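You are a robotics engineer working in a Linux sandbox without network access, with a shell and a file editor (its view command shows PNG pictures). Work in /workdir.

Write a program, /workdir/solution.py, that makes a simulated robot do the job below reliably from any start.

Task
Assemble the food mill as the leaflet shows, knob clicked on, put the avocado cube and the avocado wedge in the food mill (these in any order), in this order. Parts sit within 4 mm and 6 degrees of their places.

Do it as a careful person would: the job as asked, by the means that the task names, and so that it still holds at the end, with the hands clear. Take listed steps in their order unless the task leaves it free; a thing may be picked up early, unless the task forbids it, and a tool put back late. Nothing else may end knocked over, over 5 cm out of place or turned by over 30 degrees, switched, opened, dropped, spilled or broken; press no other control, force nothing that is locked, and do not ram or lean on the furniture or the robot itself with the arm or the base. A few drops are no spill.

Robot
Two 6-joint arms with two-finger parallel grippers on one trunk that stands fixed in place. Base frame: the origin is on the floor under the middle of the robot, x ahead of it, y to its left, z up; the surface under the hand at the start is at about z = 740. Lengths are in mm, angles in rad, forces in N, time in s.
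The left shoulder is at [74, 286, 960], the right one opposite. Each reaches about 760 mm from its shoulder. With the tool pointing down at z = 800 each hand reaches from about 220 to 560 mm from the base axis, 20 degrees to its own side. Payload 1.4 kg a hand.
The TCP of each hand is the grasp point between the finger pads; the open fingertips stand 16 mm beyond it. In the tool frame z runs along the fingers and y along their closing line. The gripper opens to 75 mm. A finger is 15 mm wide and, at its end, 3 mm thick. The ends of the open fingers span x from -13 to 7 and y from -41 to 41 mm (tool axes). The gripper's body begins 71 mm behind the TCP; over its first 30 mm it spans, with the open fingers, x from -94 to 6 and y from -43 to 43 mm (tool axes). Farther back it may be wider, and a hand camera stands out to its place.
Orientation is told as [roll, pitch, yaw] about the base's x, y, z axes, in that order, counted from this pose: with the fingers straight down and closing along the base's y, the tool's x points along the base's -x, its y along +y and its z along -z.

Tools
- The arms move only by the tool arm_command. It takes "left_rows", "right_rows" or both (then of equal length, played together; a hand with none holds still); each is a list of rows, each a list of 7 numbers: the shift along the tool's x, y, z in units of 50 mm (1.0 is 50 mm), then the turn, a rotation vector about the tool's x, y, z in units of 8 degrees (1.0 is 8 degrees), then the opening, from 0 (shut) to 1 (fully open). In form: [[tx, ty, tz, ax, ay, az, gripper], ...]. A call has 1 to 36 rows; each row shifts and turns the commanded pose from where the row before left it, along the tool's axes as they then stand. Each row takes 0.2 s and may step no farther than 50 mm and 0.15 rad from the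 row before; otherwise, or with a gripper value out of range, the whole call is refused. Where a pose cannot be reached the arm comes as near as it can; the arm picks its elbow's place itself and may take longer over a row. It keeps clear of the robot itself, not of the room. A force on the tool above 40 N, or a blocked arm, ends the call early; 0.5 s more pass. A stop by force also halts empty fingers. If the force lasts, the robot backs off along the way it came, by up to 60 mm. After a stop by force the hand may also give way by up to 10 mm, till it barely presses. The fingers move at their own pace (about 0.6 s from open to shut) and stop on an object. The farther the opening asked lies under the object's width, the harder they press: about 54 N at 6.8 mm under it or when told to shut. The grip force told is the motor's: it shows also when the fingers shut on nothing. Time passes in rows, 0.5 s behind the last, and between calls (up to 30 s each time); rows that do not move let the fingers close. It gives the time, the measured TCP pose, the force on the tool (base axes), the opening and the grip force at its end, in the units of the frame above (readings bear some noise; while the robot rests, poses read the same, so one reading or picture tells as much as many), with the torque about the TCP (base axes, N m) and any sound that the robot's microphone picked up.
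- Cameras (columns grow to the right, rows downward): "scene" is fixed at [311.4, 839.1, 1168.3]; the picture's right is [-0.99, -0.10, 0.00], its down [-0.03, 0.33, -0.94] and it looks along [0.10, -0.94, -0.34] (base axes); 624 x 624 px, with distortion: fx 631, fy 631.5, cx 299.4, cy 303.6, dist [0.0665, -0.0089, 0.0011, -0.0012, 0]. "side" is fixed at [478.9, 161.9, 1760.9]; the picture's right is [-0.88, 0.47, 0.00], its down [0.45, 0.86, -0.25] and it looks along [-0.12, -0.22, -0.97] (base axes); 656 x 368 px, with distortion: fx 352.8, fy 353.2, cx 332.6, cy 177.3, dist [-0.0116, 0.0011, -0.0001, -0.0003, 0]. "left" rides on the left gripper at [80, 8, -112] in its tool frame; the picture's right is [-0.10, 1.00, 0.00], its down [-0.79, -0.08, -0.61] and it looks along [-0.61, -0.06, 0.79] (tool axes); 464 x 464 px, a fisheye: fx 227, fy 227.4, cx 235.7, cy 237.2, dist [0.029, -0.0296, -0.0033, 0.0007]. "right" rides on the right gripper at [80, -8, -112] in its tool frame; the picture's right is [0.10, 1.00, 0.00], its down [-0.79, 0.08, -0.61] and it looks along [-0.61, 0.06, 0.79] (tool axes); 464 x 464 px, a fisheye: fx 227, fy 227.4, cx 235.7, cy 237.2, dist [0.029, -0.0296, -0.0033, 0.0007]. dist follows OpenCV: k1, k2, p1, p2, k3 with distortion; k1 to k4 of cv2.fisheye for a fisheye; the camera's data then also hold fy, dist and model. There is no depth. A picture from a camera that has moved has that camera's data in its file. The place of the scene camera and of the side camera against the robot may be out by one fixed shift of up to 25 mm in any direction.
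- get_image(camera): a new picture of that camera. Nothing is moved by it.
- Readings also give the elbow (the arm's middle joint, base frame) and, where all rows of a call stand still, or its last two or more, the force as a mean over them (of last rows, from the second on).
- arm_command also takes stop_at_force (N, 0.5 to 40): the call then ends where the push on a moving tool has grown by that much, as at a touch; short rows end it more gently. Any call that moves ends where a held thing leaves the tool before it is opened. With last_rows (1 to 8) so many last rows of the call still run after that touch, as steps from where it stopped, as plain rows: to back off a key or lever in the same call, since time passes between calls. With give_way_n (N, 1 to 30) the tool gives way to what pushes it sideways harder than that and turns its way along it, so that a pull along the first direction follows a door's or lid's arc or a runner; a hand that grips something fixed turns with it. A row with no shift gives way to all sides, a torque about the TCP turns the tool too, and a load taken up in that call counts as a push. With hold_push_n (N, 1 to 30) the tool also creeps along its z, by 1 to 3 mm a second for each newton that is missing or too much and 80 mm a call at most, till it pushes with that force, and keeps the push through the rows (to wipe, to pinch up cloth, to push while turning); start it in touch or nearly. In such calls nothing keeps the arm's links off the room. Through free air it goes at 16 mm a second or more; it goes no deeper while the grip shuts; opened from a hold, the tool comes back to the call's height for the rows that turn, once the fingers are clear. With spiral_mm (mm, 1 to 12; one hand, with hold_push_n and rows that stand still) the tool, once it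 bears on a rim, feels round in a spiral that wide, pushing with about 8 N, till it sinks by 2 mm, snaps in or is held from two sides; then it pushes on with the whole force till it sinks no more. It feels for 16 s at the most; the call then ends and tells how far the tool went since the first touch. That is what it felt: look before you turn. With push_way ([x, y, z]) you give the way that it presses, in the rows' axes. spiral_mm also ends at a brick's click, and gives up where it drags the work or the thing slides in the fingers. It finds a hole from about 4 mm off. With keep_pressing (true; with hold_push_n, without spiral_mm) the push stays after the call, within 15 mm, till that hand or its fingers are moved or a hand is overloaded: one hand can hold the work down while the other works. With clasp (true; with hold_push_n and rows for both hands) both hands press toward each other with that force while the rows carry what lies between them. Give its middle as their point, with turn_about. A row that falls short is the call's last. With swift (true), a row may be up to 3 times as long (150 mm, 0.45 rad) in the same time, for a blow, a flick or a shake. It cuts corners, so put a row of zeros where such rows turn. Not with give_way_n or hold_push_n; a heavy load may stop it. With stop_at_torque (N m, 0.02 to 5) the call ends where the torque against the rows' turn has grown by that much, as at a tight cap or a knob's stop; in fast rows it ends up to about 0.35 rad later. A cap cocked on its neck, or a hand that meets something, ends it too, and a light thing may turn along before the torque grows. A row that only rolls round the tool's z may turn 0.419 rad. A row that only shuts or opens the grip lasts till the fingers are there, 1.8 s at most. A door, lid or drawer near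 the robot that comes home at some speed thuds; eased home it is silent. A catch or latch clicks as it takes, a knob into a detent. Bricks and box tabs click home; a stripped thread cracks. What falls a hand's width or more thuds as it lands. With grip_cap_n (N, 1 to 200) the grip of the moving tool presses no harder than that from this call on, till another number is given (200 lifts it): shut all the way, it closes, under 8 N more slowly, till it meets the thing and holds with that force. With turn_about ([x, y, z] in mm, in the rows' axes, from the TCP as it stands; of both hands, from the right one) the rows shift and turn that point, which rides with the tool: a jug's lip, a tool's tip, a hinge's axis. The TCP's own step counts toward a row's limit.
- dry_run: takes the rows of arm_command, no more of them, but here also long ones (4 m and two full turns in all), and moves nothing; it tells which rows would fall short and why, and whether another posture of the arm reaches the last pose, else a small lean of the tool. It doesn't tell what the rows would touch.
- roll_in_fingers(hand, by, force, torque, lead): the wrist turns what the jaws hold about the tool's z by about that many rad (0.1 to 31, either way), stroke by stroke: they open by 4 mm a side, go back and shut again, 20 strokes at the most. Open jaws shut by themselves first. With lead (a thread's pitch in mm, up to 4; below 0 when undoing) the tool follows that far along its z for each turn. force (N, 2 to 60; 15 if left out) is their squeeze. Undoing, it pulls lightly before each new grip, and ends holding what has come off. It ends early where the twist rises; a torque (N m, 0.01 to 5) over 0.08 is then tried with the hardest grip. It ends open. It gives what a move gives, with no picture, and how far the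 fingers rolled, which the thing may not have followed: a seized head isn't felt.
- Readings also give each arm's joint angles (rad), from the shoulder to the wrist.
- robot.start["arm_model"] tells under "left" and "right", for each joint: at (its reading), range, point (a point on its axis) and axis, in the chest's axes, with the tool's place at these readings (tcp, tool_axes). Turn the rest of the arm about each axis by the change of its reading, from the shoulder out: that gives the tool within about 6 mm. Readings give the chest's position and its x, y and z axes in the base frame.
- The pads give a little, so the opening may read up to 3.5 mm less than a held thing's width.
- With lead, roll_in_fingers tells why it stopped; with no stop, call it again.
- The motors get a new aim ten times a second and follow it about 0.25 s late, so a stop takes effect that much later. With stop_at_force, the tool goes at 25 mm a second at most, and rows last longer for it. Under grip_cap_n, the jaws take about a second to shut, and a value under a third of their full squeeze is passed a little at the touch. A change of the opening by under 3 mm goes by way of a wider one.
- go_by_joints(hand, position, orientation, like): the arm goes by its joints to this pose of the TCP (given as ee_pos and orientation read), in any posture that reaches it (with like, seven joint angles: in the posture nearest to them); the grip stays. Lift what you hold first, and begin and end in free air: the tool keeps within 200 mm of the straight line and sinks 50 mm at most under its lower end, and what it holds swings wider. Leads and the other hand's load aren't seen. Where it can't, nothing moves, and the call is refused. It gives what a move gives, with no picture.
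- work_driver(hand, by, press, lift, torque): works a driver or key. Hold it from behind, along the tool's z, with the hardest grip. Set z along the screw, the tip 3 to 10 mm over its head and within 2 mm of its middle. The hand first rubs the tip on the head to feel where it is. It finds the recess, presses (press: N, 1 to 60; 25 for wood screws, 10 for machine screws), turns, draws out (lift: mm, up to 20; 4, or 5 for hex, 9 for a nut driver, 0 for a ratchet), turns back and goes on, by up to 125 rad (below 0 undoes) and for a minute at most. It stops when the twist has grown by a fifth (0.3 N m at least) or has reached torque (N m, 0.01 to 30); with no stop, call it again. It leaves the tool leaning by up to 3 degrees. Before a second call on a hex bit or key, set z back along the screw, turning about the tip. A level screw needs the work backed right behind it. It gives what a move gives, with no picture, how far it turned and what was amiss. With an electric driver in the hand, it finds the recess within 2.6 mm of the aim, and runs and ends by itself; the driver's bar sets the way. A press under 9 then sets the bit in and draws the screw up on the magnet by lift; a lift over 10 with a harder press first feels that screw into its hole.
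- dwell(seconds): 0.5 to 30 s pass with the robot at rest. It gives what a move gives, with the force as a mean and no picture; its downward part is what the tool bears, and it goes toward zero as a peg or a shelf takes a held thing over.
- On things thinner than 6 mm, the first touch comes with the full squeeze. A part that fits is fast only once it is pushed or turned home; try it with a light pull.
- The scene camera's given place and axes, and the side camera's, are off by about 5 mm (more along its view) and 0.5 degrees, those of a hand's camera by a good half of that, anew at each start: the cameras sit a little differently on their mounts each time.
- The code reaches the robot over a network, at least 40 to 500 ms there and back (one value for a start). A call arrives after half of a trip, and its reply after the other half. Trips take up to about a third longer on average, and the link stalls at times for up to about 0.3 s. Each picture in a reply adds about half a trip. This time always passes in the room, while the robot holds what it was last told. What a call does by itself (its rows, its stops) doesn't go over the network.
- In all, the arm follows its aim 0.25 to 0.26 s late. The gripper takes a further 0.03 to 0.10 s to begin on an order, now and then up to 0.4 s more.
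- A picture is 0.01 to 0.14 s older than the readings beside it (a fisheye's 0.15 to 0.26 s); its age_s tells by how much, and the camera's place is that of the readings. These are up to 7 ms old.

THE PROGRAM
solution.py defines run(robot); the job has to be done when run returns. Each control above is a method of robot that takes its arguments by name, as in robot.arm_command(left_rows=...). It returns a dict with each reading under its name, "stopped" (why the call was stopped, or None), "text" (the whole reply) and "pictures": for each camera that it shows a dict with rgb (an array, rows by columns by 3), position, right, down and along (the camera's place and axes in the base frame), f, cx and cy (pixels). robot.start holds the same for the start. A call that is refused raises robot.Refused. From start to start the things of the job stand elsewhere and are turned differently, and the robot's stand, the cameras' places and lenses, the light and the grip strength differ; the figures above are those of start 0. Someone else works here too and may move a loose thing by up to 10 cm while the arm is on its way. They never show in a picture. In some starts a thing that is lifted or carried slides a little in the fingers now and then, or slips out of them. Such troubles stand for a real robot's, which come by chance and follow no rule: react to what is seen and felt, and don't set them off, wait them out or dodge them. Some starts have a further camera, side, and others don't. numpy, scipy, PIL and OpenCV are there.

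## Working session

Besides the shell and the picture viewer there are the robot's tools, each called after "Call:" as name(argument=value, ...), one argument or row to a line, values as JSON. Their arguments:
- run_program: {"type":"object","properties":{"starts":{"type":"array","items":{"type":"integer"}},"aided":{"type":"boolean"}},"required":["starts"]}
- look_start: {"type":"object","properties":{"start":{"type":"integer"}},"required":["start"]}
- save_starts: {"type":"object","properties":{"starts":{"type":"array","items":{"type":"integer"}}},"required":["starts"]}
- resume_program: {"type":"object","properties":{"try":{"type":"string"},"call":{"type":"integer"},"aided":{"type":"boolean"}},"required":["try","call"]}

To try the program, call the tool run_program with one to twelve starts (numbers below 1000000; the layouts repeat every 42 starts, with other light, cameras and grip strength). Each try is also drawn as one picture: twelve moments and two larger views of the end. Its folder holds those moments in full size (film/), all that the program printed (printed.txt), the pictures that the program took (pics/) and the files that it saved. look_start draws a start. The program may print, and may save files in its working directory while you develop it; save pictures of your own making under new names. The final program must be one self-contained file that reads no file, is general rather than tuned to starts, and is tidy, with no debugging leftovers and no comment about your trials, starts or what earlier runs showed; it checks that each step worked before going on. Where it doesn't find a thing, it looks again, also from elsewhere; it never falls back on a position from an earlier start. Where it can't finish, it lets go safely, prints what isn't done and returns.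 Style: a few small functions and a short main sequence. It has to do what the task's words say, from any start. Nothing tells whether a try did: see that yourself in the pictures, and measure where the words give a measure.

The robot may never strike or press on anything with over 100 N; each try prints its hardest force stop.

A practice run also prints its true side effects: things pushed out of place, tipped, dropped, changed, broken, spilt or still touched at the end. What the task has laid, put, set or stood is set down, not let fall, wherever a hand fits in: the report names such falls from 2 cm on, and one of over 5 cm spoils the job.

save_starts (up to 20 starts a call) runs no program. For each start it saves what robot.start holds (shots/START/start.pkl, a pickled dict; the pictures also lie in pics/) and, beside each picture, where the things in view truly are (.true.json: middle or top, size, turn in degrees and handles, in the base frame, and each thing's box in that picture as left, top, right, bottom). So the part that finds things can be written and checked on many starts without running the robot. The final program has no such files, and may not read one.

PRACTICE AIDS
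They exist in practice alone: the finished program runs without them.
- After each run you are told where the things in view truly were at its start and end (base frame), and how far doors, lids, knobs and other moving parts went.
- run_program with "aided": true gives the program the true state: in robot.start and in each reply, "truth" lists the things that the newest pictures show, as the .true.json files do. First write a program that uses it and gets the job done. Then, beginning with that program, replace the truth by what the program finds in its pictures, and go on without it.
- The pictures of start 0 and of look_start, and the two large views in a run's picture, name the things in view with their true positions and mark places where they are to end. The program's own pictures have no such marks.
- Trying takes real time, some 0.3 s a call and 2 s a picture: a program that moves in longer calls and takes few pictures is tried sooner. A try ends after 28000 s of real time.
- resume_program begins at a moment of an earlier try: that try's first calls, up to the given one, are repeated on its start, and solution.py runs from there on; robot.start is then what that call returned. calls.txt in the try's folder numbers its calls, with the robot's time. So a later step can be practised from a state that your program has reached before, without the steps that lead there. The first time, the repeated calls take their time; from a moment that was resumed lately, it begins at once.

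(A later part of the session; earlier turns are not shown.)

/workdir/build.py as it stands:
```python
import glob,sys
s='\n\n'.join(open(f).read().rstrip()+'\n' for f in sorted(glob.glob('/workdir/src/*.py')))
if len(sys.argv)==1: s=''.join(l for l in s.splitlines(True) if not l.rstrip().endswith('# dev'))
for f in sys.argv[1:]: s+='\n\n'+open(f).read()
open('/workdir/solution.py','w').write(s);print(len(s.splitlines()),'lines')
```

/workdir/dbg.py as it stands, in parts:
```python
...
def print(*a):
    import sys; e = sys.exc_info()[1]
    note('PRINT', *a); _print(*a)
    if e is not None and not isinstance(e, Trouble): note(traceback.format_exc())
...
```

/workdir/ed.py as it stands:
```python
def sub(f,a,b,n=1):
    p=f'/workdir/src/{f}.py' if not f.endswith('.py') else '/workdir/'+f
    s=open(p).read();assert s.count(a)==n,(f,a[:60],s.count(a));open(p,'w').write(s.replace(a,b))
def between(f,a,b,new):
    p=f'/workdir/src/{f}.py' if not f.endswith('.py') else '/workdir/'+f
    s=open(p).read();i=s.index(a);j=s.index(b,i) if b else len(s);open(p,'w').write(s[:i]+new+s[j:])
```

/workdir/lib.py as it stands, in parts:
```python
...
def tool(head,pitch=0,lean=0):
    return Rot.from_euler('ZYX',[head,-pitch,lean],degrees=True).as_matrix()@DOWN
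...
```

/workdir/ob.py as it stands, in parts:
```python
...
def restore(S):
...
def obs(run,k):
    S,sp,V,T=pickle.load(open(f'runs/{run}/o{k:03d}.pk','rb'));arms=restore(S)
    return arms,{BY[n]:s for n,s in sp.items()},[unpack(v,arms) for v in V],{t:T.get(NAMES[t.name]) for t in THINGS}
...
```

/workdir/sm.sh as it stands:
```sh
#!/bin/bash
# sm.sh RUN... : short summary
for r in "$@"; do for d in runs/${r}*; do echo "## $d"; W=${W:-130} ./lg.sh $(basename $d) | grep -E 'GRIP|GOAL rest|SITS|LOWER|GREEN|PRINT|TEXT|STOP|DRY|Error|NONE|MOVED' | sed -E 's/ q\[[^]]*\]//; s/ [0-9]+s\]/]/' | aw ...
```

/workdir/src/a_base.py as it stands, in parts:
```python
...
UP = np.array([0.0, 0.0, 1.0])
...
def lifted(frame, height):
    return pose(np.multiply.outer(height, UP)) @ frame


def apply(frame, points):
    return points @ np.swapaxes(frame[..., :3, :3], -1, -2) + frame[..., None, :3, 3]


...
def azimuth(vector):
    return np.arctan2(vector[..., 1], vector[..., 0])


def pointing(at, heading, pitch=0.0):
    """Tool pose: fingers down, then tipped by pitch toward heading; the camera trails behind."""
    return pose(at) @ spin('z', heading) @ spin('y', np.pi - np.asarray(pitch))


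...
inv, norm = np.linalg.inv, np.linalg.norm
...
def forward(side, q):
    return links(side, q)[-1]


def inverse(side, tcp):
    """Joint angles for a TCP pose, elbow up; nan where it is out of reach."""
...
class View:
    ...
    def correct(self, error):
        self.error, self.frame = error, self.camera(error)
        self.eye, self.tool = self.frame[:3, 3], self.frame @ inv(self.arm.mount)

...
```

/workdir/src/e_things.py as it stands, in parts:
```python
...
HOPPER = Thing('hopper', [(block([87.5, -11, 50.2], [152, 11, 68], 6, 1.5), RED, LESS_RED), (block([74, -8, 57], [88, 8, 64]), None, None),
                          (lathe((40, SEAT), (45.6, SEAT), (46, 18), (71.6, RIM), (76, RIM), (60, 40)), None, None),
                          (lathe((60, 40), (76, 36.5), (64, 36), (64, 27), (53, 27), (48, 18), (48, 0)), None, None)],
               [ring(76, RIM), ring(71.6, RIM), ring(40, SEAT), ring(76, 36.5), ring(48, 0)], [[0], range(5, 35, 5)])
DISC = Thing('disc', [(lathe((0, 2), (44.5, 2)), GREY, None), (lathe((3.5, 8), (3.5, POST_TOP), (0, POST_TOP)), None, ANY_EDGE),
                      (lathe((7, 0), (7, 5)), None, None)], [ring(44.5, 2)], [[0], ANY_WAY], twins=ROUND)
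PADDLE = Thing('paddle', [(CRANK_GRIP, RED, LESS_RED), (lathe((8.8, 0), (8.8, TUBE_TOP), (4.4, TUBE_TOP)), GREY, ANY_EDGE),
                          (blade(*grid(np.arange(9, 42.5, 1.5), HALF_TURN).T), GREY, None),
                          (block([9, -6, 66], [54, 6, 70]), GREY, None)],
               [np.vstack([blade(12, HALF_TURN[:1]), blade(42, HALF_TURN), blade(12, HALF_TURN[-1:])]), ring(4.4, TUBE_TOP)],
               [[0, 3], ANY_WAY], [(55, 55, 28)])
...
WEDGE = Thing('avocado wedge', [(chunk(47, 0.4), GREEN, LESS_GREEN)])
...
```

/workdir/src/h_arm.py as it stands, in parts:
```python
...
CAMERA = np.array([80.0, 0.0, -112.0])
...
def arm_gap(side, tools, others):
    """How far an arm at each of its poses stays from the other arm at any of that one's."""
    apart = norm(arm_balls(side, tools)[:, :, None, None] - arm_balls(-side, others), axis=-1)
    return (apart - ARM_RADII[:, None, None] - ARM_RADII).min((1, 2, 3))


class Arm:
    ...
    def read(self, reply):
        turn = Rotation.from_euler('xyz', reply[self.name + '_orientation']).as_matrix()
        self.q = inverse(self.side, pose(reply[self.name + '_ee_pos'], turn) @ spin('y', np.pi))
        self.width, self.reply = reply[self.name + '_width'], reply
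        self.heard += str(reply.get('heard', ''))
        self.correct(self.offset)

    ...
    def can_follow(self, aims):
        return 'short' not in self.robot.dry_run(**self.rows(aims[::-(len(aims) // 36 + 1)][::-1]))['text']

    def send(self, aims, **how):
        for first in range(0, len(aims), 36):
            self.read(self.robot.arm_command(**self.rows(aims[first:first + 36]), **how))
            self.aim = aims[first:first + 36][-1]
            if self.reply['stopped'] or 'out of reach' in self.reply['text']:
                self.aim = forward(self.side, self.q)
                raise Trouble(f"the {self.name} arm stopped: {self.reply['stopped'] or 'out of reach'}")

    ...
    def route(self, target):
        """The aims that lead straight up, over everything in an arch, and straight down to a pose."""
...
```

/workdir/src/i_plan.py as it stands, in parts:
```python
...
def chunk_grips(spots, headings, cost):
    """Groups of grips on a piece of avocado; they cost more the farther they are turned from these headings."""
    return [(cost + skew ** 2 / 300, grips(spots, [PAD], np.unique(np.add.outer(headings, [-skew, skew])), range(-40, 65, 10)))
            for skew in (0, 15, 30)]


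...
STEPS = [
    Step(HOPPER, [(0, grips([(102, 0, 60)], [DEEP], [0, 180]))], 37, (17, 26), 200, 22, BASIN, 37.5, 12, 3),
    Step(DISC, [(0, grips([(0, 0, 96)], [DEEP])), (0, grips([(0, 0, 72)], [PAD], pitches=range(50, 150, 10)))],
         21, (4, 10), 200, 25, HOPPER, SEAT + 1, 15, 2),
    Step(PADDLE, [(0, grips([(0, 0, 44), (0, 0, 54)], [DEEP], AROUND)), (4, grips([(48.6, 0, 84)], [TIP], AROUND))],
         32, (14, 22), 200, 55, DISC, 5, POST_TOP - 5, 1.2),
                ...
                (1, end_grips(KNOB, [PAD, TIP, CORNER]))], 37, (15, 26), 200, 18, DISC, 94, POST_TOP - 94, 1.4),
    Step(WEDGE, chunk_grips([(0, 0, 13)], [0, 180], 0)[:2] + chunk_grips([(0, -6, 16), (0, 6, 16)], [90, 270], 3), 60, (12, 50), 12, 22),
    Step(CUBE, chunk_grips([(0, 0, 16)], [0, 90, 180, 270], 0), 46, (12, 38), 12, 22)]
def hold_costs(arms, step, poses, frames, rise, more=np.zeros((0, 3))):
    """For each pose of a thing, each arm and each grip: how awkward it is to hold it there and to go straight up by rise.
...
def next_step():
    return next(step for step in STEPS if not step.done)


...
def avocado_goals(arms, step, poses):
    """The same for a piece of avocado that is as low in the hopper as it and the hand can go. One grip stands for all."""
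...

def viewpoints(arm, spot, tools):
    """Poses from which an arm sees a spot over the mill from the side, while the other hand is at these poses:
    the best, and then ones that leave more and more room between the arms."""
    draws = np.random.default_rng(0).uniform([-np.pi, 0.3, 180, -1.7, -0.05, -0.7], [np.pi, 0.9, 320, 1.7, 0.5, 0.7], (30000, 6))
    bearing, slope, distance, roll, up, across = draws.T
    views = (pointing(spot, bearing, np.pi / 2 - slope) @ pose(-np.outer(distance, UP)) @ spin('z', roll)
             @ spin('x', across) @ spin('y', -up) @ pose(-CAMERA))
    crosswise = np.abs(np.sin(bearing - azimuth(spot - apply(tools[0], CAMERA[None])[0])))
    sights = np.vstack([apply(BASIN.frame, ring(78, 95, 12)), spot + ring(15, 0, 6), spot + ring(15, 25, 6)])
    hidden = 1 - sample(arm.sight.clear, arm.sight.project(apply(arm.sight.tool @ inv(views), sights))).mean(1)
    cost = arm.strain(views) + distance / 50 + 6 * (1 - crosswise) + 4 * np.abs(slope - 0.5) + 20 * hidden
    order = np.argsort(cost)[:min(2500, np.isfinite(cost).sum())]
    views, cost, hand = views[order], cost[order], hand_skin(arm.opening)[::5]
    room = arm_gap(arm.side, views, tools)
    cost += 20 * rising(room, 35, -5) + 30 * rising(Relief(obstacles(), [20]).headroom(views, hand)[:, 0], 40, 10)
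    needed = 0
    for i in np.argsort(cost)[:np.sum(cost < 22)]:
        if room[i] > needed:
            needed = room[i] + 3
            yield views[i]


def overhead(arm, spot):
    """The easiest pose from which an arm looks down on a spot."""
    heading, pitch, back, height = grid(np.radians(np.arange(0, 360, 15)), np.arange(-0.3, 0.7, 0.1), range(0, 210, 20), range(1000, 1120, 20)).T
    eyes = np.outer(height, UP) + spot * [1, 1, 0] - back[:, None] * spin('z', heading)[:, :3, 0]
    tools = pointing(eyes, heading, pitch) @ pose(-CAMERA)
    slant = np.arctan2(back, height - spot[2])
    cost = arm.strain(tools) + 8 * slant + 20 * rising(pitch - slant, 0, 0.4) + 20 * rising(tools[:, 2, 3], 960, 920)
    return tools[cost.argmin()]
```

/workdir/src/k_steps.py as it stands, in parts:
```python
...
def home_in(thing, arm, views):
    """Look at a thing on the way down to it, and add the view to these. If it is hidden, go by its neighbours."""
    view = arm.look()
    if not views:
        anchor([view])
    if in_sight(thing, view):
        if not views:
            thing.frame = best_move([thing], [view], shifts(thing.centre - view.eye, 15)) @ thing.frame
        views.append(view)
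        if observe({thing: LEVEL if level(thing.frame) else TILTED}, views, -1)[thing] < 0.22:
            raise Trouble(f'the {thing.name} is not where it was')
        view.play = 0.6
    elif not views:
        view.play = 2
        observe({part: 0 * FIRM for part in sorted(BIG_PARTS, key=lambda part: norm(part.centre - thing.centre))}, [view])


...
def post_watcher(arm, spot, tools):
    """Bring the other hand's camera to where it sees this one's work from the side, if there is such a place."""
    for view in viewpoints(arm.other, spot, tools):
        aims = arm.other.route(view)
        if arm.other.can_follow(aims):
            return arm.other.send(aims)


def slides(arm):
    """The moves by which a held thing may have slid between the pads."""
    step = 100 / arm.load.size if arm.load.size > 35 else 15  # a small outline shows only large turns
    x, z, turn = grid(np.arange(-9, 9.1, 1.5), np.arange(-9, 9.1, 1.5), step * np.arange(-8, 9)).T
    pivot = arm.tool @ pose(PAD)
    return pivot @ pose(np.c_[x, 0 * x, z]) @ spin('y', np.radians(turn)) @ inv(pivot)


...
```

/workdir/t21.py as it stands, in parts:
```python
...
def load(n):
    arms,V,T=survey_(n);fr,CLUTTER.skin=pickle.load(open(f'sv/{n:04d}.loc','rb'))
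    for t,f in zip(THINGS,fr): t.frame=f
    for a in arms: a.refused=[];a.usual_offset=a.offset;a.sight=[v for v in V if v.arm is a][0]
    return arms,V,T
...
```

View /workdir/v/a.png

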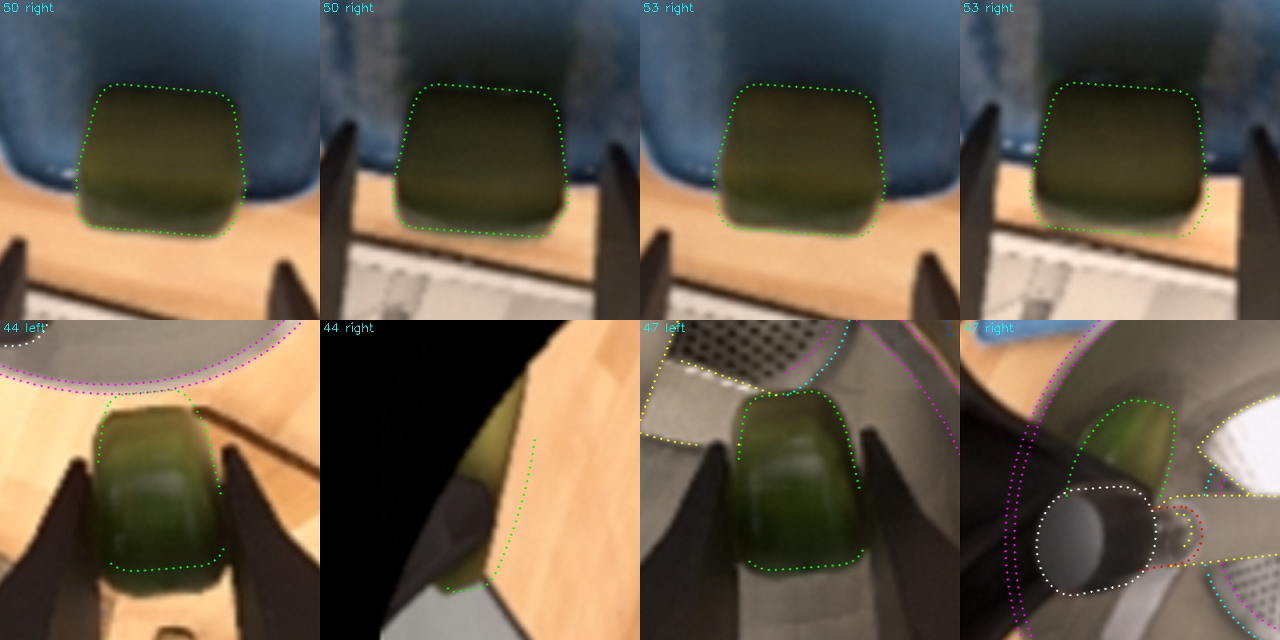

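```bash
cd /workdir; export OMP_NUM_THREADS=1 OPENBLAS_NUM_THREADS=1; cat t51.py; ls runs/035_start31/state*; for d in runs/029* runs/03[0-5]*; do [ -f $d/log.txt ] && awk -v d=$(basename $d) '/DO avocado/{f=1} f&&/GOAL/{g=$0} f&&/GRIP/{p=$0} f&&/GREEN/{print d, p, "|", g, "|", $0}' $d/log.txt | sed -E 's/\[[0-9]+ [0-9]+s\] //g; s/ q\[[^]]*\]//g; s/GRIP avocado //; s/GREEN True \[[^]]*\]//; s/  */ /g; s/\[ /[/g; s/GOAL mill \[[-0-9.]+ [-0-9.]+ /z/; s/T\[[-0-9.]+ [-0-9.]+ /T/' | cut -c1-120; done | awk '{print}' | tail -64
```

```text
from ob import *
from multiprocessing import Pool
def job(f):
    cv2.setNumThreads(1);out=f[5:17]
    for s in sorted(glob.glob(f+'/state*.pk'),key=lambda s:int(s.split('state')[1][:-3])):
        arms=restore(pickle.load(open(s,'rb')))
        if all(x.done for x in STEPS) or next_step().base or any(a.load for a in arms): continue
        st=next_step()
        for a in arms: a.refused=[]
        st.doubt=st.doubt.copy()
        frames=st.thing.frame@st.thing.twins
        start = hold_costs(arms, st, st.poses, frames, 60) + st.doubt
        try: side, grip, goals = plan(arms, st, st.poses, start.min(0))
        except Trouble as e: out+=' FAIL';continue
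        a=arms[side];a.load=st.thing;a.hold=inv(squared(st.poses[grip]));a.width=np.ptp(apply(a.hold,st.thing.skin)[:,1])
        try: g=choose_goal(arms,a,st)
        except Trouble as e: out+=' FAIL2';continue
        R=Relief(obstacles(st.thing),[1.5,4.5,7.5]);c=apply(g[0],st.thing.middle[None])[0]-DISC.frame[:3,3]
        out+=f' | {st.thing.name[-5:]} n{len(g)} c{plan.cost:.1f} w{a.width:.0f} r{norm(c[:2]):.0f} z{c[2]:.0f} {R.headroom(g[0],st.thing.skin).round()} {R.headroom(g[0]@inv(a.hold),hand_skin(a.width+12)).round()}'
    return out
if __name__=='__main__':
    with Pool(2) as p:
        for l in p.imap(job,sorted(sum((glob.glob(f'runs/{r}*') for r in sys.argv[1:]),[]))): print(l,flush=True)
runs/035_start31/state175.pk
runs/035_start31/state224.pk
runs/035_start31/state267.pk
runs/035_start31/state308.pk
runs/035_start31/state356.pk
runs/035_start31/state409.pk
runs/035_start31/state44.pk
runs/035_start31/state462.pk
runs/035_start31/state518.pk
runs/035_start31/state89.pk
029_start11 wedge right h4 p-10 2.7 | z822.9] h54 p42 3.2 | T799.] y-83 t12
029_start11 cube right h-7 p0 0.8 | z801.7] h-0 p29 0.7 | T805.] y-90 t11
029_start23 wedge right h13 p20 1.9 | z817.7] h20 p41 3.2 | T803.] y-58 t9
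029_start23 cube right h2 p10 1.3 | z804.4] h30 p29 1.3 | T810.] y-61 t22
029_start25 wedge left h-57 p-0 2.3 | z820.7] h-9 p37 3.0 | T805.] y66 t10
029_start25 cube left h7 p-20 2.8 | z808.6] h-31 p26 1.2 | T798.] y55 t90
029_start29 wedge right h2 p-10 2.0 | z815.1] h49 p47 2.9 | T812.] y-45 t13
029_start29 cube right h-11 p-10 0.4 | z805.1] h33 p30 0.8 | T801.] y-44 t7
029_start6 wedge left h-73 p-20 3.6 | z807.2] h-0 p19 0.8 | T807.] y-5 t13
029_start6 cube left h-56 p-20 5.2 | z804.4] h-96 p23 1.0 | T798.] y-98 t16
030_start1 wedge right h82 p0 1.6 | z803.5] h90 p21 0.8 | T802.] y-96 t10
030_start1 cube right h-20 p-10 1.6 | z806.3] h34 p7 2.0 | T814.] y-57 t11
030_start2 wedge right h-47 p-0 0.4 | z803.5] h19 p25 1.0 | T802.] y-161 t8
030_start2 cube left h-61 p50 1.8 | z806.7] h-57 p34 2.1 | T795.] y110 t83
030_start38 wedge right h57 p-10 0.9 | z806.3] h-26 p15 1.5 | T807.] y149 t16
030_start38 cube right h45 p10 1.8 | z802.6] h20 p18 1.6 | T814.] y-163 t11
030_start4 wedge left h18 p0 1.6 | z806.6] h6 p22 1.4 | T803.] y-177 t10
030_start4 cube left h6 p10 1.6 | z806.1] h-53 p29 1.8 | T798.] y144 t84
031_start13 wedge right h114 p-10 0.6 | z803.1] h-3 p19 0.9 | T805.] y-16 t12
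031_start13 cube right h11 p10 1.6 | z803.9] h41 p28 1.5 | T812.] y127 t12
031_start28 wedge right h75 p-0 0.5 | z810.2] h31 p32 2.0 | T805.] y-161 t12
031_start28 cube right h-27 p10 1.8 | z807.4] h68 p35 1.7 | T814.] y-26 t16
032_start10 wedge left h19 p-0 0.5 | z800.3] h21 p20 0.7 | T808.] y15 t14
032_start10 cube left h-82 p20 1.1 | z803.4] h-71 p32 1.1 | T798.] y9 t21
032_start49 wedge right h45 p10 1.3 | z812.2] h28 p36 3.2 | T805.] y71 t77
032_start49 cube left h-58 p30 0.6 | z802.3] h-75 p30 0.2 | T797.] y24 t14
032_start7 wedge right h45 p-0 1.6 | z814.5] h34 p37 2.8 | T808.] y29 t12
032_start7 cube left h-58 p30 1.5 | z799.9] h-81 p27 0.2 | T800.] y11 t3
032_start9 wedge right h111 p-20 -0.2 | z805.9] h68 p21 0.5 | T807.] y59 t14
032_start9 cube left h-81 p30 0.9 | z803.5] h-32 p27 0.8 | T797.] y141 t12
034_start12 wedge left h-81 p10 0.8 | z803.7] h-29 p17 1.0 | T803.] y-33 t8
034_start12 cube right h83 p10 1.3 | z801.2] h50 p27 1.1 | T811.] y-131 t13
034_start14 wedge right h5 p-0 1.4 | z808.4] h33 p17 1.2 | T812.] y-154 t13
034_start14 cube left h-8 p30 0.9 | z798.7] h-66 p22 -0.1 | T802.] y108 t9
034_start15 wedge left h-81 p-0 0.6 | z802.8] h-21 p19 0.7 | T803.] y154 t9
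034_start15 cube right h86 p-0 1.3 | z803.4] h49 p25 1.1 | T811.] y44 t13
034_start16 wedge left h-3 p-0 5.7 | z803.8] h-11 p18 0.7 | T807.] y163 t13
034_start16 cube left h-104 p20 1.3 | z802.1] h-70 p29 1.2 | T800.] y-162 t6
034_start17 wedge right h-46 p-0 0.5 | z804.8] h14 p19 0.6 | T809.] y6 t12
034_start17 cube right h33 p0 1.1 | z806.6] h82 p26 1.5 | T795.] y-4 t0
034_start18 wedge right h68 p-0 1.2 | z809.1] h40 p28 1.6 | T813.] y-143 t15
034_start18 cube left h-124 p-10 1.5 | z802.5] h-39 p19 0.9 | T803.] y-33 t8
034_start20 wedge right h84 p-0 1.3 | z803.5] h32 p17 0.6 | T808.] y-152 t12
034_start20 cube right h-18 p0 1.4 | z804.5] h-31 p25 1.4 | T801.] y-124 t9
035_start19 wedge left h-90 p-0 1.4 | z807.9] h14 p15 1.0 | T803.] y-171 t11
035_start19 cube right h-11 p0 1.0 | z804.9] h80 p27 1.1 | T811.] y172 t13
035_start21 wedge right h-53 p-10 1.1 | z806.8] h-4 p18 1.5 | T800.] y157 t8
035_start21 cube right h24 p0 1.3 | z806.4] h27 p26 1.6 | T804.] y135 t77
035_start22 wedge right h86 p-0 0.7 | z806.4] h48 p15 1.6 | T807.] y-134 t13
035_start22 cube right h75 p-0 1.0 | z805.1] h-25 p27 1.0 | T798.] y160 t16
035_start24 wedge right h76 p-0 0.1 | z804.6] h43 p23 0.9 | T805.] y36 t11
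035_start24 cube left h-26 p30 0.5 | z803.2] h-49 p30 0.4 | T798.] y43 t20
035_start26 wedge left h-92 p0 1.0 | z801.6] h1 p22 0.7 | T802.] y178 t9
035_start26 cube right h76 p20 1.4 | z799.4] h83 p27 1.0 | T811.] y76 t13
035_start30 wedge right h82 p-0 0.7 | z808.2] h39 p25 1.6 | T813.] y37 t14
035_start30 cube left h-21 p20 1.2 | z801.6] h-45 p30 1.1 | T803.] y45 t8
035_start31 wedge left h-56 p30 3.8 | z823.3] h-59 p22 4.9 | T804.] y-148 t36
035_start31 cube left h-67 p40 1.3 | z805.3] h-82 p8 0.8 | T807.] y-171 t10
035_start32 wedge right h71 p-0 0.6 | z804.1] h45 p15 1.1 | T806.] y-141 t11
035_start32 cube right h-29 p10 1.0 | z802.6] h-15 p28 0.9 | T801.] y-108 t5
```

```bash
cd /workdir; export OMP_NUM_THREADS=1 OPENBLAS_NUM_THREADS=1; cat > t53.py <<'E'
from ob import *
def desc(tool): return f"h{np.degrees(azimuth(-tool[:3, 0])):.0f}p{np.degrees(np.arctan2(-tool[2, 0], -tool[2, 2])):.0f}"
for run,n in [('035_start31',308),('029_start11',None),('029_start25',None),('029_start23',None),('032_start7',None)]:
    for s in sorted(glob.glob(f'runs/{run}/state*.pk'),key=lambda s:int(s.split('state')[1][:-3])):
        arms=restore(pickle.load(open(s,'rb')))
        if not all(x.done for x in STEPS) and next_step().thing is WEDGE: break
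    st=next_step()
    for a in arms: a.refused=[]
    print(run,'disc',DISC.frame[:3,3],'crank',np.degrees(azimuth(PADDLE.frame[:3,0])).round(),'handle',np.degrees(azimuth(HOPPER.frame[:3,0])).round(), 'wedge',WEDGE.centre, desc(st.poses[len(st.poses)//100]))
    frames=st.thing.frame@st.thing.twins
    start = (hold_costs(arms, st, st.poses, frames, 60) + st.doubt).min(0)
    g,c=avocado_goals(arms,st,st.poses)
    for side in (0,1):
        cen=apply(g[side],st.thing.middle[None])[0]-DISC.frame[:3,3]
        print('  ',arms[side].name,f'start {start[side].min():.1f} goal {c[side,side].min():.1f}',cen,desc(g[side]@st.poses[len(st.poses)//100]))
        for k in np.argsort(start[side])[[0,2,5,9]]:
            gg,cc=avocado_goals([arms[side]],st,st.poses[[k]]);cen=apply(gg[0],st.thing.middle[None])[0]-DISC.frame[:3,3]
            print('       ',desc(st.poses[k]),f'{start[side,k]:.1f} {cc.min():.1f}',cen,desc(gg[0]@st.poses[k]))
E
python3 t53.py
```

```text
035_start31 disc [334.48  31.46 783.36] crank 91.0 handle -131.0 wedge [520.45  11.84 754.02] h-0p-20
   left start 3.2 goal 0.6 [ 18.09 -33.12  31.66] h-74p9
        h90p30 3.2 5.1 [41.61  4.66 50.52] h-65p22
        h90p50 3.3 4.8 [36.29  9.39 45.84] h36p-12
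        h90p50 3.7 3.6 [ 22.85 -24.59  41.82] h-100p1
        h75p40 4.4 4.2 [36.07  1.95 42.72] h38p-5
   right start 3.9 goal 0.2 [ -4.84 -34.18  30.17] h87p27
        h180p20 3.9 0.4 [-19.63 -30.14  30.84] h62p26
        h-120p40 6.6 2.9 [ 29.59 -19.44  42.82] h-8p11
        h-120p50 6.8 1.9 [-23.31 -27.59  34.61] h79p34
        h60p-40 8.4 1.4 [39.79 16.46 38.62] h-1p7
029_start11 disc [435.64 -57.15 779.33] crank 13.0 handle 131.0 wedge [ 286.64 -270.79  754.22] h-0p-20
   left start inf goal 1.0 [-35.69   8.04  33.65] h-13p28
        h-0p-40 inf 0.9 [-33.27  -2.07  33.75] h5p31
        h-0p-20 inf 1.0 [-35.69   8.04  33.65] h-13p28
        h-0p10 inf 0.6 [-34.72   7.37  31.53] h-10p28
        h-0p50 inf 0.9 [-33.39  11.29  33.27] h-20p29
   right start 0.2 goal 1.0 [-15.67 -31.5   33.92] h69p29
        h-0p-10 0.2 0.6 [-30.69 -18.07  31.87] h31p28
        h-0p-20 0.3 0.4 [-28.63 -17.18  31.32] h33p30
        h180p0 0.6 0.6 [-29.39 -16.16  31.69] h38p31
        h-15p0 0.9 0.7 [-29.36 -15.76  32.28] h31p31
029_start25 disc [440.36  91.5  781.68] crank 61.0 handle 20.0 wedge [242.06 -94.22 753.86] h-0p-20
   left start 0.7 goal 0.4 [-32.31 -11.17  30.84] h23p27
        h-0p-20 0.7 0.4 [-32.31 -11.17  30.84] h23p27
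        h-15p-20 1.1 0.7 [-32.    -8.54  32.68] h15p30
        h-15p0 1.5 0.7 [-32.18  -8.51  32.41] h15p30
        h15p0 2.6 0.5 [-32.33   7.08  31.05] h-6p30
   right start 0.0 goal 0.4 [-19.14 -26.87  30.62] h52p29
        h-0p-10 0.0 0.3 [-30.54 -13.03  30.32] h27p28
        h-0p0 0.3 0.5 [-30.28 -14.63  30.8 ] h29p28
        h15p-10 0.8 0.4 [-32.74   2.04  30.46] h6p29
        h15p-30 2.3 0.3 [-32.99  -2.03  30.5 ] h11p29
029_start23 disc [388.68 -95.84 782.26] crank -10.0 handle 120.0 wedge [ 375.88 -341.43  754.36] h-0p-20
   left start inf goal 0.8 [-22.81  29.36  32.81] h-52p25
        h-0p-40 inf 0.7 [-32.69   1.23  31.88] h1p28
        h-0p-20 inf 0.8 [-22.81  29.36  32.81] h-52p25
        h-0p10 inf 0.4 [ 1.42 32.62 30.49] h-94p30
        h-0p50 inf 0.4 [-32.11  14.14  30.57] h-18p28
   right start 1.1 goal 0.6 [-32.48   7.19  32.18] h-11p28
        h-0p0 1.1 0.5 [-30.91  -5.87  30.99] h13p29
        h15p0 2.1 0.6 [-32.21  12.29  31.87] h-18p27
        h90p20 3.3 5.4 [  8.09 -38.85  52.84] h-0p24
        h90p0 3.4 5.1 [ -9.8  -34.78  47.69] h28p45
032_start7 disc [533.12  89.58 782.37] crank -10.0 handle -0.0 wedge [ 376.4  -133.15  753.4 ] h-0p-20
   left start 3.4 goal 0.3 [-32.58   9.65  30.51] h-14p26
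        h15p-10 3.4 0.3 [-30.29  10.88  30.13] h-21p29
        h-90p30 3.6 5.3 [-38.34  -9.2   52.79] h-80p23
        h-90p20 3.6 3.9 [-35.38  -0.89  47.57] h-39p44
        h15p-20 3.9 0.5 [-33.59  -0.49  31.4 ] h0p27
   right start 0.0 goal 2.0 [-33.13 -10.34  37.61] h32p35
        h-0p0 0.0 1.8 [-31.44  -6.09  35.54] h20p35
        h15p0 0.8 1.7 [-32.21  -4.66  36.23] h27p36
        h-15p-10 0.9 2.1 [-12.53 -33.19  37.66] h49p34
        h-90p-10 3.1 4.5 [-25.49 -26.52  45.08] h43p50
```

```bash
cd /workdir; export OMP_NUM_THREADS=1 OPENBLAS_NUM_THREADS=1; cat > t54.py <<'E'
from ob import *
rows=[]
for run in sorted(glob.glob('runs/03[2-5]*')):
    run=run[5:]
    if not glob.glob(f'runs/{run}/log.txt'): continue
    L=open(f'runs/{run}/log.txt').read().split('\n')
    import re
    ks=[int(re.search(r' o(\d+) ',L[i-1])[1]) for i,l in enumerate(L) if 'LOWER' in l]
    out=run
    for k in ks:
        arms,sp,V,T=obs(run,k);a=V[0].arm;w=a.other
        if a.load: a.load=None
        st=next(s for s in STEPS if s.thing is list(sp)[0])
        w.load=None
        aims=w.route(pointing([290, -400 * w.side, 1000], -0.3 * w.side, 0.25));true=forward(w.side,inverse(w.side,aims)+w.offset)
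        g=arm_gap(w.side,true,lifted(a.tool,[st.clear+15]))
        out+=f' {st.thing.name[-4:]} {g[0]:.0f}>{g.min():.0f}'
        if run=='035_start31' and st.thing is DISC: print(g.round(),'\n',true[:,:3,3].round(), a.tool[:3,3],w.q)
    print(out,flush=True)
E
python3 t54.py
```

```text
032_start10 pper 45>45 disc 64>62 ddle 54>54 ring 45>45 knob 46>46 edge 37>37 cube 35>35
032_start49 pper 44>43 disc 59>57 ddle 44>44 ring 47>47 knob 44>44 edge 81>77 edge 82>79 edge 81>77 edge 83>79 edge 82>78 edge 83>78 edge 64>62 cube 37>37
032_start7 pper 44>44 disc 64>51 ddle 58>58 ring 45>45 knob 45>45 knob 47>47 edge 57>57 edge 46>46 cube 42>39
032_start9 pper 96>92 disc 64>49 ddle 50>50 ring 66>65 knob 57>56 edge 50>50 cube 48>48
034_start12 pper 105>92 disc 60>44 ddle 52>52 ring 68>67 knob 67>67 edge 64>64 cube 53>53
034_start14 pper 69>69 disc 64>38 ddle 61>61 ring 47>47 ring 53>53 ring 57>57 ring 43>43 ring 48>48 knob 61>61 edge 52>52 cube 36>36
034_start15 pper 45>45 disc 42>39 ddle 55>55 ring 43>43 knob 53>53 edge 37>37 cube 55>55
034_start16 pper 43>43 disc 59>59 ddle 58>-38 ring 52>52 knob 53>53 edge 43>43 cube 60>58
034_start17 pper 45>44 disc 58>36 ddle 69>69 ring 46>46 knob 52>52 edge 42>42 cube 44>44
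034_start18 pper 33>33 disc 53>51 ddle 71>70 ring 67>65 knob 57>57 edge 45>44 cube 57>53
034_start19 pper 39>23 disc 71>65 ddle 61>61
034_start20 pper 48>47 disc 72>45 ddle 53>53 ring 49>49 knob 54>54 edge 42>42 cube 46>42
035_start19 pper 41>28 disc 42>42 ddle 59>59 ring 49>-3 knob 38>-35 edge 40>40 cube 48>48
035_start21 pper 45>42 disc 60>43 ddle 70>70 ring 62>59 knob 63>61 edge 59>58 cube 55>55
035_start22 pper 46>44 disc 58>41 ddle 64>64 ring 57>55 knob 63>63 edge 44>43 cube 63>63
035_start24 pper 43>43 disc 59>58 ddle 104>104 ddle 72>72 ring 67>67 knob 78>78 edge 58>58 cube 41>41
035_start26 pper 53>53 disc 54>50 ddle 80>80 ring 44>44 knob 46>45 edge 38>36 cube 55>55
035_start30 pper 61>61 disc 59>42 ddle 60>60 ring 59>58 knob 49>49 edge 51>51 cube 60>60
[ 57.  56.  56.  26.   2. -16. -35. -55. -51. -29.  -2.  31.  71. 112. 154. 189. 220. 248. 248. 248. 248.] 
 [[ 166.  -17.  925.]
 [ 166.  -17.  926.]
 [ 167.  -18.  927.]
 [ 198.   -4.  928.]
 [ 228.   14.  930.]
 [ 255.   36.  932.]
 [ 279.   60.  934.]
 [ 301.   88.  937.]
 [ 318.  117.  940.]
 [ 332.  149.  944.]
 [ 342.  182.  949.]
 [ 347.  216.  954.]
 [ 348.  250.  960.]
 [ 345.  284.  966.]
 [ 337.  317.  973.]
 [ 324.  348.  982.]
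 [ 308.  376.  991.]
 [ 290.  400. 1000.]
 [ 290.  400. 1000.]
 [ 290.  400. 1000.]
 [ 290.  400. 1000.]] [336.97  22.31 880.87] [1.62 0.03 2.27 0.39 2.49 0.45]
035_start31 pper 62>62 disc 57>-55 ddle 67>67 ring 59>59 knob 58>58 edge 53>-10 cube 241>241
035_start32 pper 48>48 disc 64>59 ddle 55>55 ring 71>68 knob 61>58 edge 48>48 cube 46>45
```

```bash
cd /workdir; export OMP_NUM_THREADS=1 OPENBLAS_NUM_THREADS=1; cp -r src src_old8; python3 - <<'E'
from ed import *
sub('i_plan',"    room = arm_gap(arm.side, views, tools)\n","    way = forward(arm.side, np.linspace(inverse(arm.side, views), arm.q + arm.offset, 14)[:9])\n    room = np.min([arm_gap(arm.side, poses, tools[::3]) for poses in way], 0)\n")
sub('i_plan',"chunk_grips([(0, -6, 16), (0, 6, 16)], [90, 270], 3)","chunk_grips([(0, -6, 16), (0, 6, 16)], [90, 270], 7)")
sub('k_steps',"views, -1)[thing] < 0.22:","views, -1)[thing] < 0.3 - 0.08 * len(views):")
E
python3 build.py dbg.py; head -12 dev.py
cat > t55.py <<'E'
from ob import *
import re
from multiprocessing import Pool
src=open('src_old8/i_plan.py').read();exec(src[src.index('def viewpoints'):src.index('def overhead')].replace('def viewpoints','def old_viewpoints'))
def job(run):
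    cv2.setNumThreads(1)
    L=open(f'runs/{run}/log.txt').read().split('\n')
    ks=[int(re.search(r' o(\d+) ',L[i-1])[1]) for i,l in enumerate(L) if 'LOWER' in l]
    out=run
    for k in ks:
        arms,sp,V,T=obs(run,k);a=V[0].arm;w=a.other
        st=next(s for s in STEPS if s.thing is list(sp)[0])
        park=pointing([290, -400 * w.side, 1000], -0.3 * w.side, 0.25);w.q=inverse(w.side,park)-w.usual_offset;w.correct(w.usual_offset);w.aim=forward(w.side,w.q)
        tools=lifted(a.tool,np.linspace(0,st.entry+40,4));spot=st.thing.frame[:3,3]+st.entry*UP;a.q=inverse(a.side,tools[-1])-a.offset;a.correct(a.offset)
        out+=f' | {st.thing.name[-4:]}';prev=None
        for f in (old_viewpoints,viewpoints):
            t0=time.time();v=next(f(w,spot,tools),None)
            if v is None: out+=' none';continue
            if prev is not None and np.allclose(prev,v): out+='=';continue
            prev=v
            aims=w.route(v);true=forward(w.side,inverse(w.side,aims)+w.offset);g=arm_gap(w.side,true,tools)
            eye=apply(v,CAMERA[None])[0];cross=abs(np.sin(azimuth(spot-eye)-azimuth(spot-apply(tools[0],CAMERA[None])[0])))
            out+=f' {g.min():.0f} d{norm(eye-spot):.0f} x{cross:.1f}'
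    return out+f' {time.time()-t0:.1f}s'
if __name__=='__main__':
    with Pool(2) as p:
        for l in p.imap(job,['034_start16','034_start19','035_start19','035_start31','035_start21','032_start7','034_start14','034_start17']): print(l,flush=True)
E
python3 t55.py
```

```text
1816 lines
import glob,pickle,json,time,sys
for f in sorted(glob.glob('/workdir/src/*.py')): exec(compile(open(f).read(),f,'exec'))
from sheet import sheet,lab
np.set_printoptions(precision=2,suppress=True,linewidth=200)
def picframe(p):
    return pose(p['position'],Rotation.from_matrix(np.array([p['right'],p['down'],p['along']]).T).as_matrix())
def readframe(r,h): return pose(r[h+'_ee_pos'],Rotation.from_euler('xyz',r[h+'_orientation']).as_matrix())@spin('y',np.pi)
def draw(view,items,size=464,pad=12,g=1,centre=None,r=None,text=''):
    D=depth_picture(view,np.vstack([np.zeros((0,3))]+[apply(f,s.skin) for s,f in items if isinstance(s,Shape)]))
    P=[apply(f,s.outline(view,f,2.0)[:,:3] if isinstance(s,Shape) else s) for s,f in items]
    P=[view.project(p[visible(view,p,D)] if isinstance(s,Shape) else p) for p,(s,f) in zip(P,items)]
    A=np.vstack(P) if sum(map(len,P)) else np.array([[0,0],[464,464.]])
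034_start16 | pper 40 d291 x0.9= | disc 52 d292 x1.0= | ddle -33 d203 x1.0 38 d196 x1.0 | ring 38 d218 x1.0= | knob 44 d218 x1.0= | edge 39 d241 x1.0= | cube 35 d216 x0.9= 2.7s
034_start19 | pper 23 d277 x1.0 110 d264 x0.9 | disc 59 d275 x1.0= | ddle 52 d241 x0.9= 2.6s
035_start19 | pper 27 d277 x1.0 117 d264 x0.9 | disc 35 d226 x0.8= | ddle 51 d241 x0.9= | ring -7 d228 x1.0 46 d241 x1.0 | knob -36 d180 x1.0 45 d241 x1.0 | edge 33 d211 x0.9= | cube 37 d215 x0.9 31 d244 x1.0 2.5s
035_start31 | pper 56 d225 x0.9= | disc -72 d311 x1.0 37 d226 x0.5 | ddle 63 d197 x0.9= | ring 56 d241 x1.0= | knob 50 d241 x0.9= | edge -23 d213 x0.9 49 d251 x0.9 | cube -85 d203 x1.0 41 d298 x0.8 2.3s
035_start21 | pper 35 d267 x1.0= | disc 31 d227 x1.0= | ddle 61 d241 x0.9 14 d255 x1.0 | ring 60 d241 x1.0= | knob 56 d241 x1.0= | edge 54 d236 x1.0= | cube 38 d198 x0.9= 2.1s/workdir/src/g_room.py:24: RuntimeWarning: invalid value encountered in cast
  cells = ((points[:, :2] - self.low) / self.CELL).astype(int)
multiprocessing.pool.RemoteTraceback: 
"""
Traceback (most recent call last):
  File "/workdir/t55.py", line 17, in job
    t0=time.time();v=next(f(w,spot,tools),None)
                     ~~~~^^^^^^^^^^^^^^^^^^^^^^
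  File "<string>", line 15, in old_viewpoints
  File "/workdir/src/g_room.py", line 25, in __init__
    top = np.full(cells.max(0) + 20, TABLE, np.float32)
ValueError: negative dimensions are not allowed
"""

The above exception was the direct cause of the following exception:

Traceback (most recent call last):
  File "/workdir/t55.py", line 27, in <module>
    for l in p.imap(job,['034_start16','034_start19','035_start19','035_start31','035_start21','032_start7','034_start14','034_start17']): print(l,flush=True)
             ~~~~~~^^^^^^^^^^^^^^^^^^^^^^^^^^^^^^^^^^^^^^^^^^^^^^^^^^^^^^^^^^^^^^^^^^^^^^^^^^^^^^^^^^^^^^^^^^^^^^^^^^^^^^^^^^^^^^^^^^^^^^
ValueError: negative dimensions are not allowed
```

```bash
cd /workdir; export OMP_NUM_THREADS=1 OPENBLAS_NUM_THREADS=1; python3 - <<'E'
from ed import *
between('k_steps',"    for view in viewpoints(arm.other, spot, tools):","def slides",'''    other = arm.other
    for view in viewpoints(other, spot, tools):
        aims = other.route(view)
        room = arm_gap(other.side, forward(other.side, inverse(other.side, aims) + other.offset), tools)
        if room.min() > 15 and other.can_follow(aims):
            return other.send(aims)


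''')
sub('t55.py',"a.q=inverse(a.side,tools[-1])-a.offset;a.correct(a.offset)","tools=tools if np.isfinite(inverse(a.side,tools)).all() else tools[[0,1,2,2]];a.q=inverse(a.side,tools[-1])-a.offset;a.correct(a.offset)")
sub('t55.py',"['034_start16','034_start19','035_start19','035_start31','035_start21','032_start7','034_start14','034_start17']","['032_start7','034_start14','034_start17','035_start22','035_start24','035_start26','035_start30','035_start32','032_start9','032_start10']")
E
python3 t55.py; sed -n 1,60p src/k_steps.py >/dev/null; ./sm.sh 035 | sed -E 's/; the commanded pose[^[]*//g; s/ T\[[^]]*\] y[-0-9]+ / /g; s/ \[[0-9]+\] SITS True \[[^]]*\]//g; s/ \[[0-9]+\] DRY[^[]*/ DRY/g' | grep -v -E 'GRIP avocado' | cut -c1-230
```

```text
032_start7 | pper 43 d267 x0.9= | disc 48 d227 x1.0= | ddle 43 d208 x1.0= | ring 40 d187 x1.0= | knob 44 d187 x1.0= | knob 45 d187 x1.0= | edge 44 d204 x1.0= | edge 43 d204 x1.0= | cube 36 d205 x0.9 26 d235 x0.9 2.1s
034_start14 | pper 69 d265 x1.0= | disc 23 d227 x1.0= | ddle 57 d216 x1.0= | ring 52 d187 x0.9= | ring 54 d187 x0.9= | ring 55 d187 x0.9= | ring 45 d194 x1.0= | ring 44 d194 x1.0= | knob 55 d241 x1.0= | edge 43 d241 x1.0= | cube 43 d240 x1.0 27 d248 x0.9 2.0s
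034_start17 | pper 34 d267 x1.0= | disc 23 d227 x1.0= | ddle 57 d208 x1.0= | ring 37 d228 x1.0= | knob 51 d187 x0.9= | edge 38 d236 x1.0= | cube 42 d218 x0.8= 2.1s
035_start22 | pper 108 d256 x1.0= | disc 31 d227 x1.0= | ddle 54 d241 x1.0= | ring 55 d241 x1.0= | knob 55 d241 x1.0= | edge 36 d241 x0.9= | cube 61 d236 x0.9= 2.5s
035_start24 | pper 40 d222 x0.8= | disc 50 d275 x1.0= | ddle 51 d190 x1.0= | ddle 54 d208 x1.0= | ring 59 d241 x1.0= | knob 69 d241 x1.0= | edge 48 d241 x1.0= | cube 37 d214 x0.9 27 d228 x1.0 2.4s
035_start26 | pper 81 d256 x1.0= | disc 34 d246 x1.0= | ddle 71 d241 x1.0= | ring 39 d187 x1.0= | knob 42 d214 x1.0= | edge 36 d200 x0.8= | cube 51 d280 x1.0= 2.6s
035_start30 | pper 100 d243 x1.0 34 d227 x1.0 | disc 31 d227 x1.0= | ddle 45 d208 x1.0= | ring 54 d208 x1.0= | knob 65 d238 x1.0= | edge 42 d241 x1.0= | cube 51 d228 x1.0 32 d228 x1.0 1.9s
035_start32 | pper 48 d273 x1.0= | disc 52 d251 x1.0= | ddle 44 d241 x0.9= | ring 36 d191 x1.0= | knob 40 d203 x1.0= | edge 38 d241 x1.0= | cube 37 d203 x1.0= 1.8s
032_start9 | pper 60 d244 x0.9= | disc 34 d227 x1.0= | ddle 47 d197 x1.0= | ring 58 d241 x1.0= | knob 50 d196 x1.0= | edge 48 d280 x1.0 33 d218 x0.9 | cube 41 d228 x1.0= 2.1s
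032_start10 | pper 35 d267 x0.9= | disc 51 d246 x1.0= | ddle 35 d208 x1.0= | ring 39 d259 x1.0= | knob 36 d208 x1.0= | edge 36 d214 x0.8 34 d208 x0.8 | cube 35 d221 x0.9 29 d235 x1.0 2.4s
## runs/035_start19

[44] GRIP hopper left h-85 p15 1.9 [79] LOWER -1.4 
[88] GRIP disc right h29 p40 0.3 [121] LOWER 1.1 
[130] GRIP paddle right h-3 p23 0.5 [170] LOWER -1.6 
[179] GRIP spring left h-69 p10 0.6 [213] LOWER -1.7 
[222] GRIP knob left h30 p5 0.8 [264] TEXT heard: snap [266] LOWER -0.6 
[370] PRINT The mill is assembled and both pieces of avocado are in it. 
## runs/035_start21

[44] GRIP hopper right h54 p45 6.4 [79] LOWER -0.5 
[88] GRIP disc right h12 p35 0.3 [121] LOWER 0.2 
[130] GRIP paddle right h-11 p28 0.6 [170] LOWER -1.0 
[179] GRIP spring right h-9 p30 0.6 [224] LOWER -1.3 
[233] GRIP knob right h-58 p25 0.2 [273] TEXT heard: snap [275] LOWER 0.5 
[379] PRINT The mill is assembled and both pieces of avocado are in it. 
## runs/035_start22

[44] GRIP hopper left h3 p30 0.2 [79] LOWER 0.6 
[88] GRIP disc right h14 p35 0.3 [121] LOWER 0.7 
[130] GRIP paddle right h5 p28 0.6 [170] LOWER -0.8 
[179] GRIP spring right h33 p25 0.5 [213] LOWER -1.3 
[222] GRIP knob right h-1 p25 0.1 [253] TEXT heard: snap [255] LOWER 0.2 
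[359] PRINT The mill is assembled and both pieces of avocado are in it. 
## runs/035_start24

[44] GRIP spring right h81 p50 11.9 [57] GOAL rest [299.8 142.9 740. ] h60 p50 5.2 
[69] GRIP hopper left h3 p25 1.6 [71] MOVED mill hopper [67. -11. 0.] 
[72] PRINT Trouble: the hopper is not where it was. 
[116] GRIP hopper left h5 p25 2.5 [151] LOWER -0.5 
[160] GRIP disc right h20 p35 0.3 [193] LOWER 1.3 
[202] GRIP paddle left h26 p3 8.0 [217] STOPPED stopped in row 13 (left hand): the held thing left the tool[217] TEXT stopped in row 13 (left hand): the held thing left the tool
[217] PRINT Trouble: the left arm stopped: stopped in row 13 (left hand): the held thing left the tool
[261] GRIP paddle left h50 p-20 5.7 [293] LOWER 82.8 [317] LOWER -0.5 
[326] GRIP spring left h-79 p20 0.5 [360] LOWER -3.2 
[369] GRIP knob right h74 p35 0.3 [400] TEXT heard: snap [402] LOWER -1.7 
[506] PRINT The mill is assembled and both pieces of avocado are in it. 
## runs/035_start26

[44] GRIP hopper left h3 p30 0.2 [79] LOWER -1.4 
[88] GRIP disc right h18 p35 0.3 [132] LOWER 1.1 
[141] GRIP paddle right h6 p38 0.7 [190] LOWER -1.6 
[199] GRIP spring right h-50 p45 0.8 [233] LOWER -1.6 
[242] GRIP knob left h-56 p30 0.2 [273] TEXT heard: snap [275] LOWER 0.6 
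[379] PRINT The mill is assembled and both pieces of avocado are in it. 
## runs/035_start30

[44] GRIP hopper left h71 p0 6.9 [57] GOAL rest [422.6 171.2 740. ] h-100 p0 6.9 
[69] GRIP hopper right h80 p30 1.8 [104] LOWER -0.4 
[113] GRIP disc right h16 p35 0.3 [146] LOWER 0.9 
[155] GRIP paddle left h-156 p-10 1.9 [195] LOWER -0.2 
[204] GRIP spring left h-70 p40 0.8 [247] LOWER -1.2 
[256] GRIP knob right h-53 p40 0.5 [289] LOWER 1.3 [290] TEXT heard: snap 
[394] PRINT The mill is assembled and both pieces of avocado are in it. 
## runs/035_start31

[44] GRIP hopper left h7 p5 0.4 [80] LOWER 1.0 
[89] GRIP disc right h16 p35 0.3 DRY[125] LOWER 0.8 [131] STOPPED stopped in row 14 (left hand): the force on the tool passed its limit at 46 N (the readings are from after the  [131] TEXT stopped in row 14 (left hand): the force 
[131] PRINT Trouble: the left arm stopped: stopped in row 14 (left hand): the force on the tool passed its limit at 46 N (the 
[175] GRIP paddle right h-40 p15 4.0 [215] LOWER 0.7 
[224] GRIP spring right h69 p25 0.6 [258] LOWER -3.0 
[267] GRIP knob right h32 p20 0.1 [298] TEXT heard: snap [300] LOWER -0.7 
[365] PRINT Trouble: the avocado cube is not where it was. 
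[418] PRINT Trouble: the avocado cube is not where it was. 
[518] PRINT The mill is assembled and both pieces of avocado are in it. 
## runs/035_start32

[44] GRIP hopper left h-83 p10 0.8 [79] LOWER -0.4 
[88] GRIP disc right h27 p40 0.3 [121] LOWER 1.2 
[130] GRIP paddle right h10 p19 0.5 [170] LOWER -2.1 
[179] GRIP spring right h99 p40 1.4 [213] LOWER -2.1 
[222] GRIP knob right h-14 p30 0.1 [255] LOWER 0.3 [256] TEXT heard: snap 
[360] PRINT The mill is assembled and both pieces of avocado are in it. 
```

```bash
cd /workdir; python3 build.py dbg.py
```

```text
1818 lines
```

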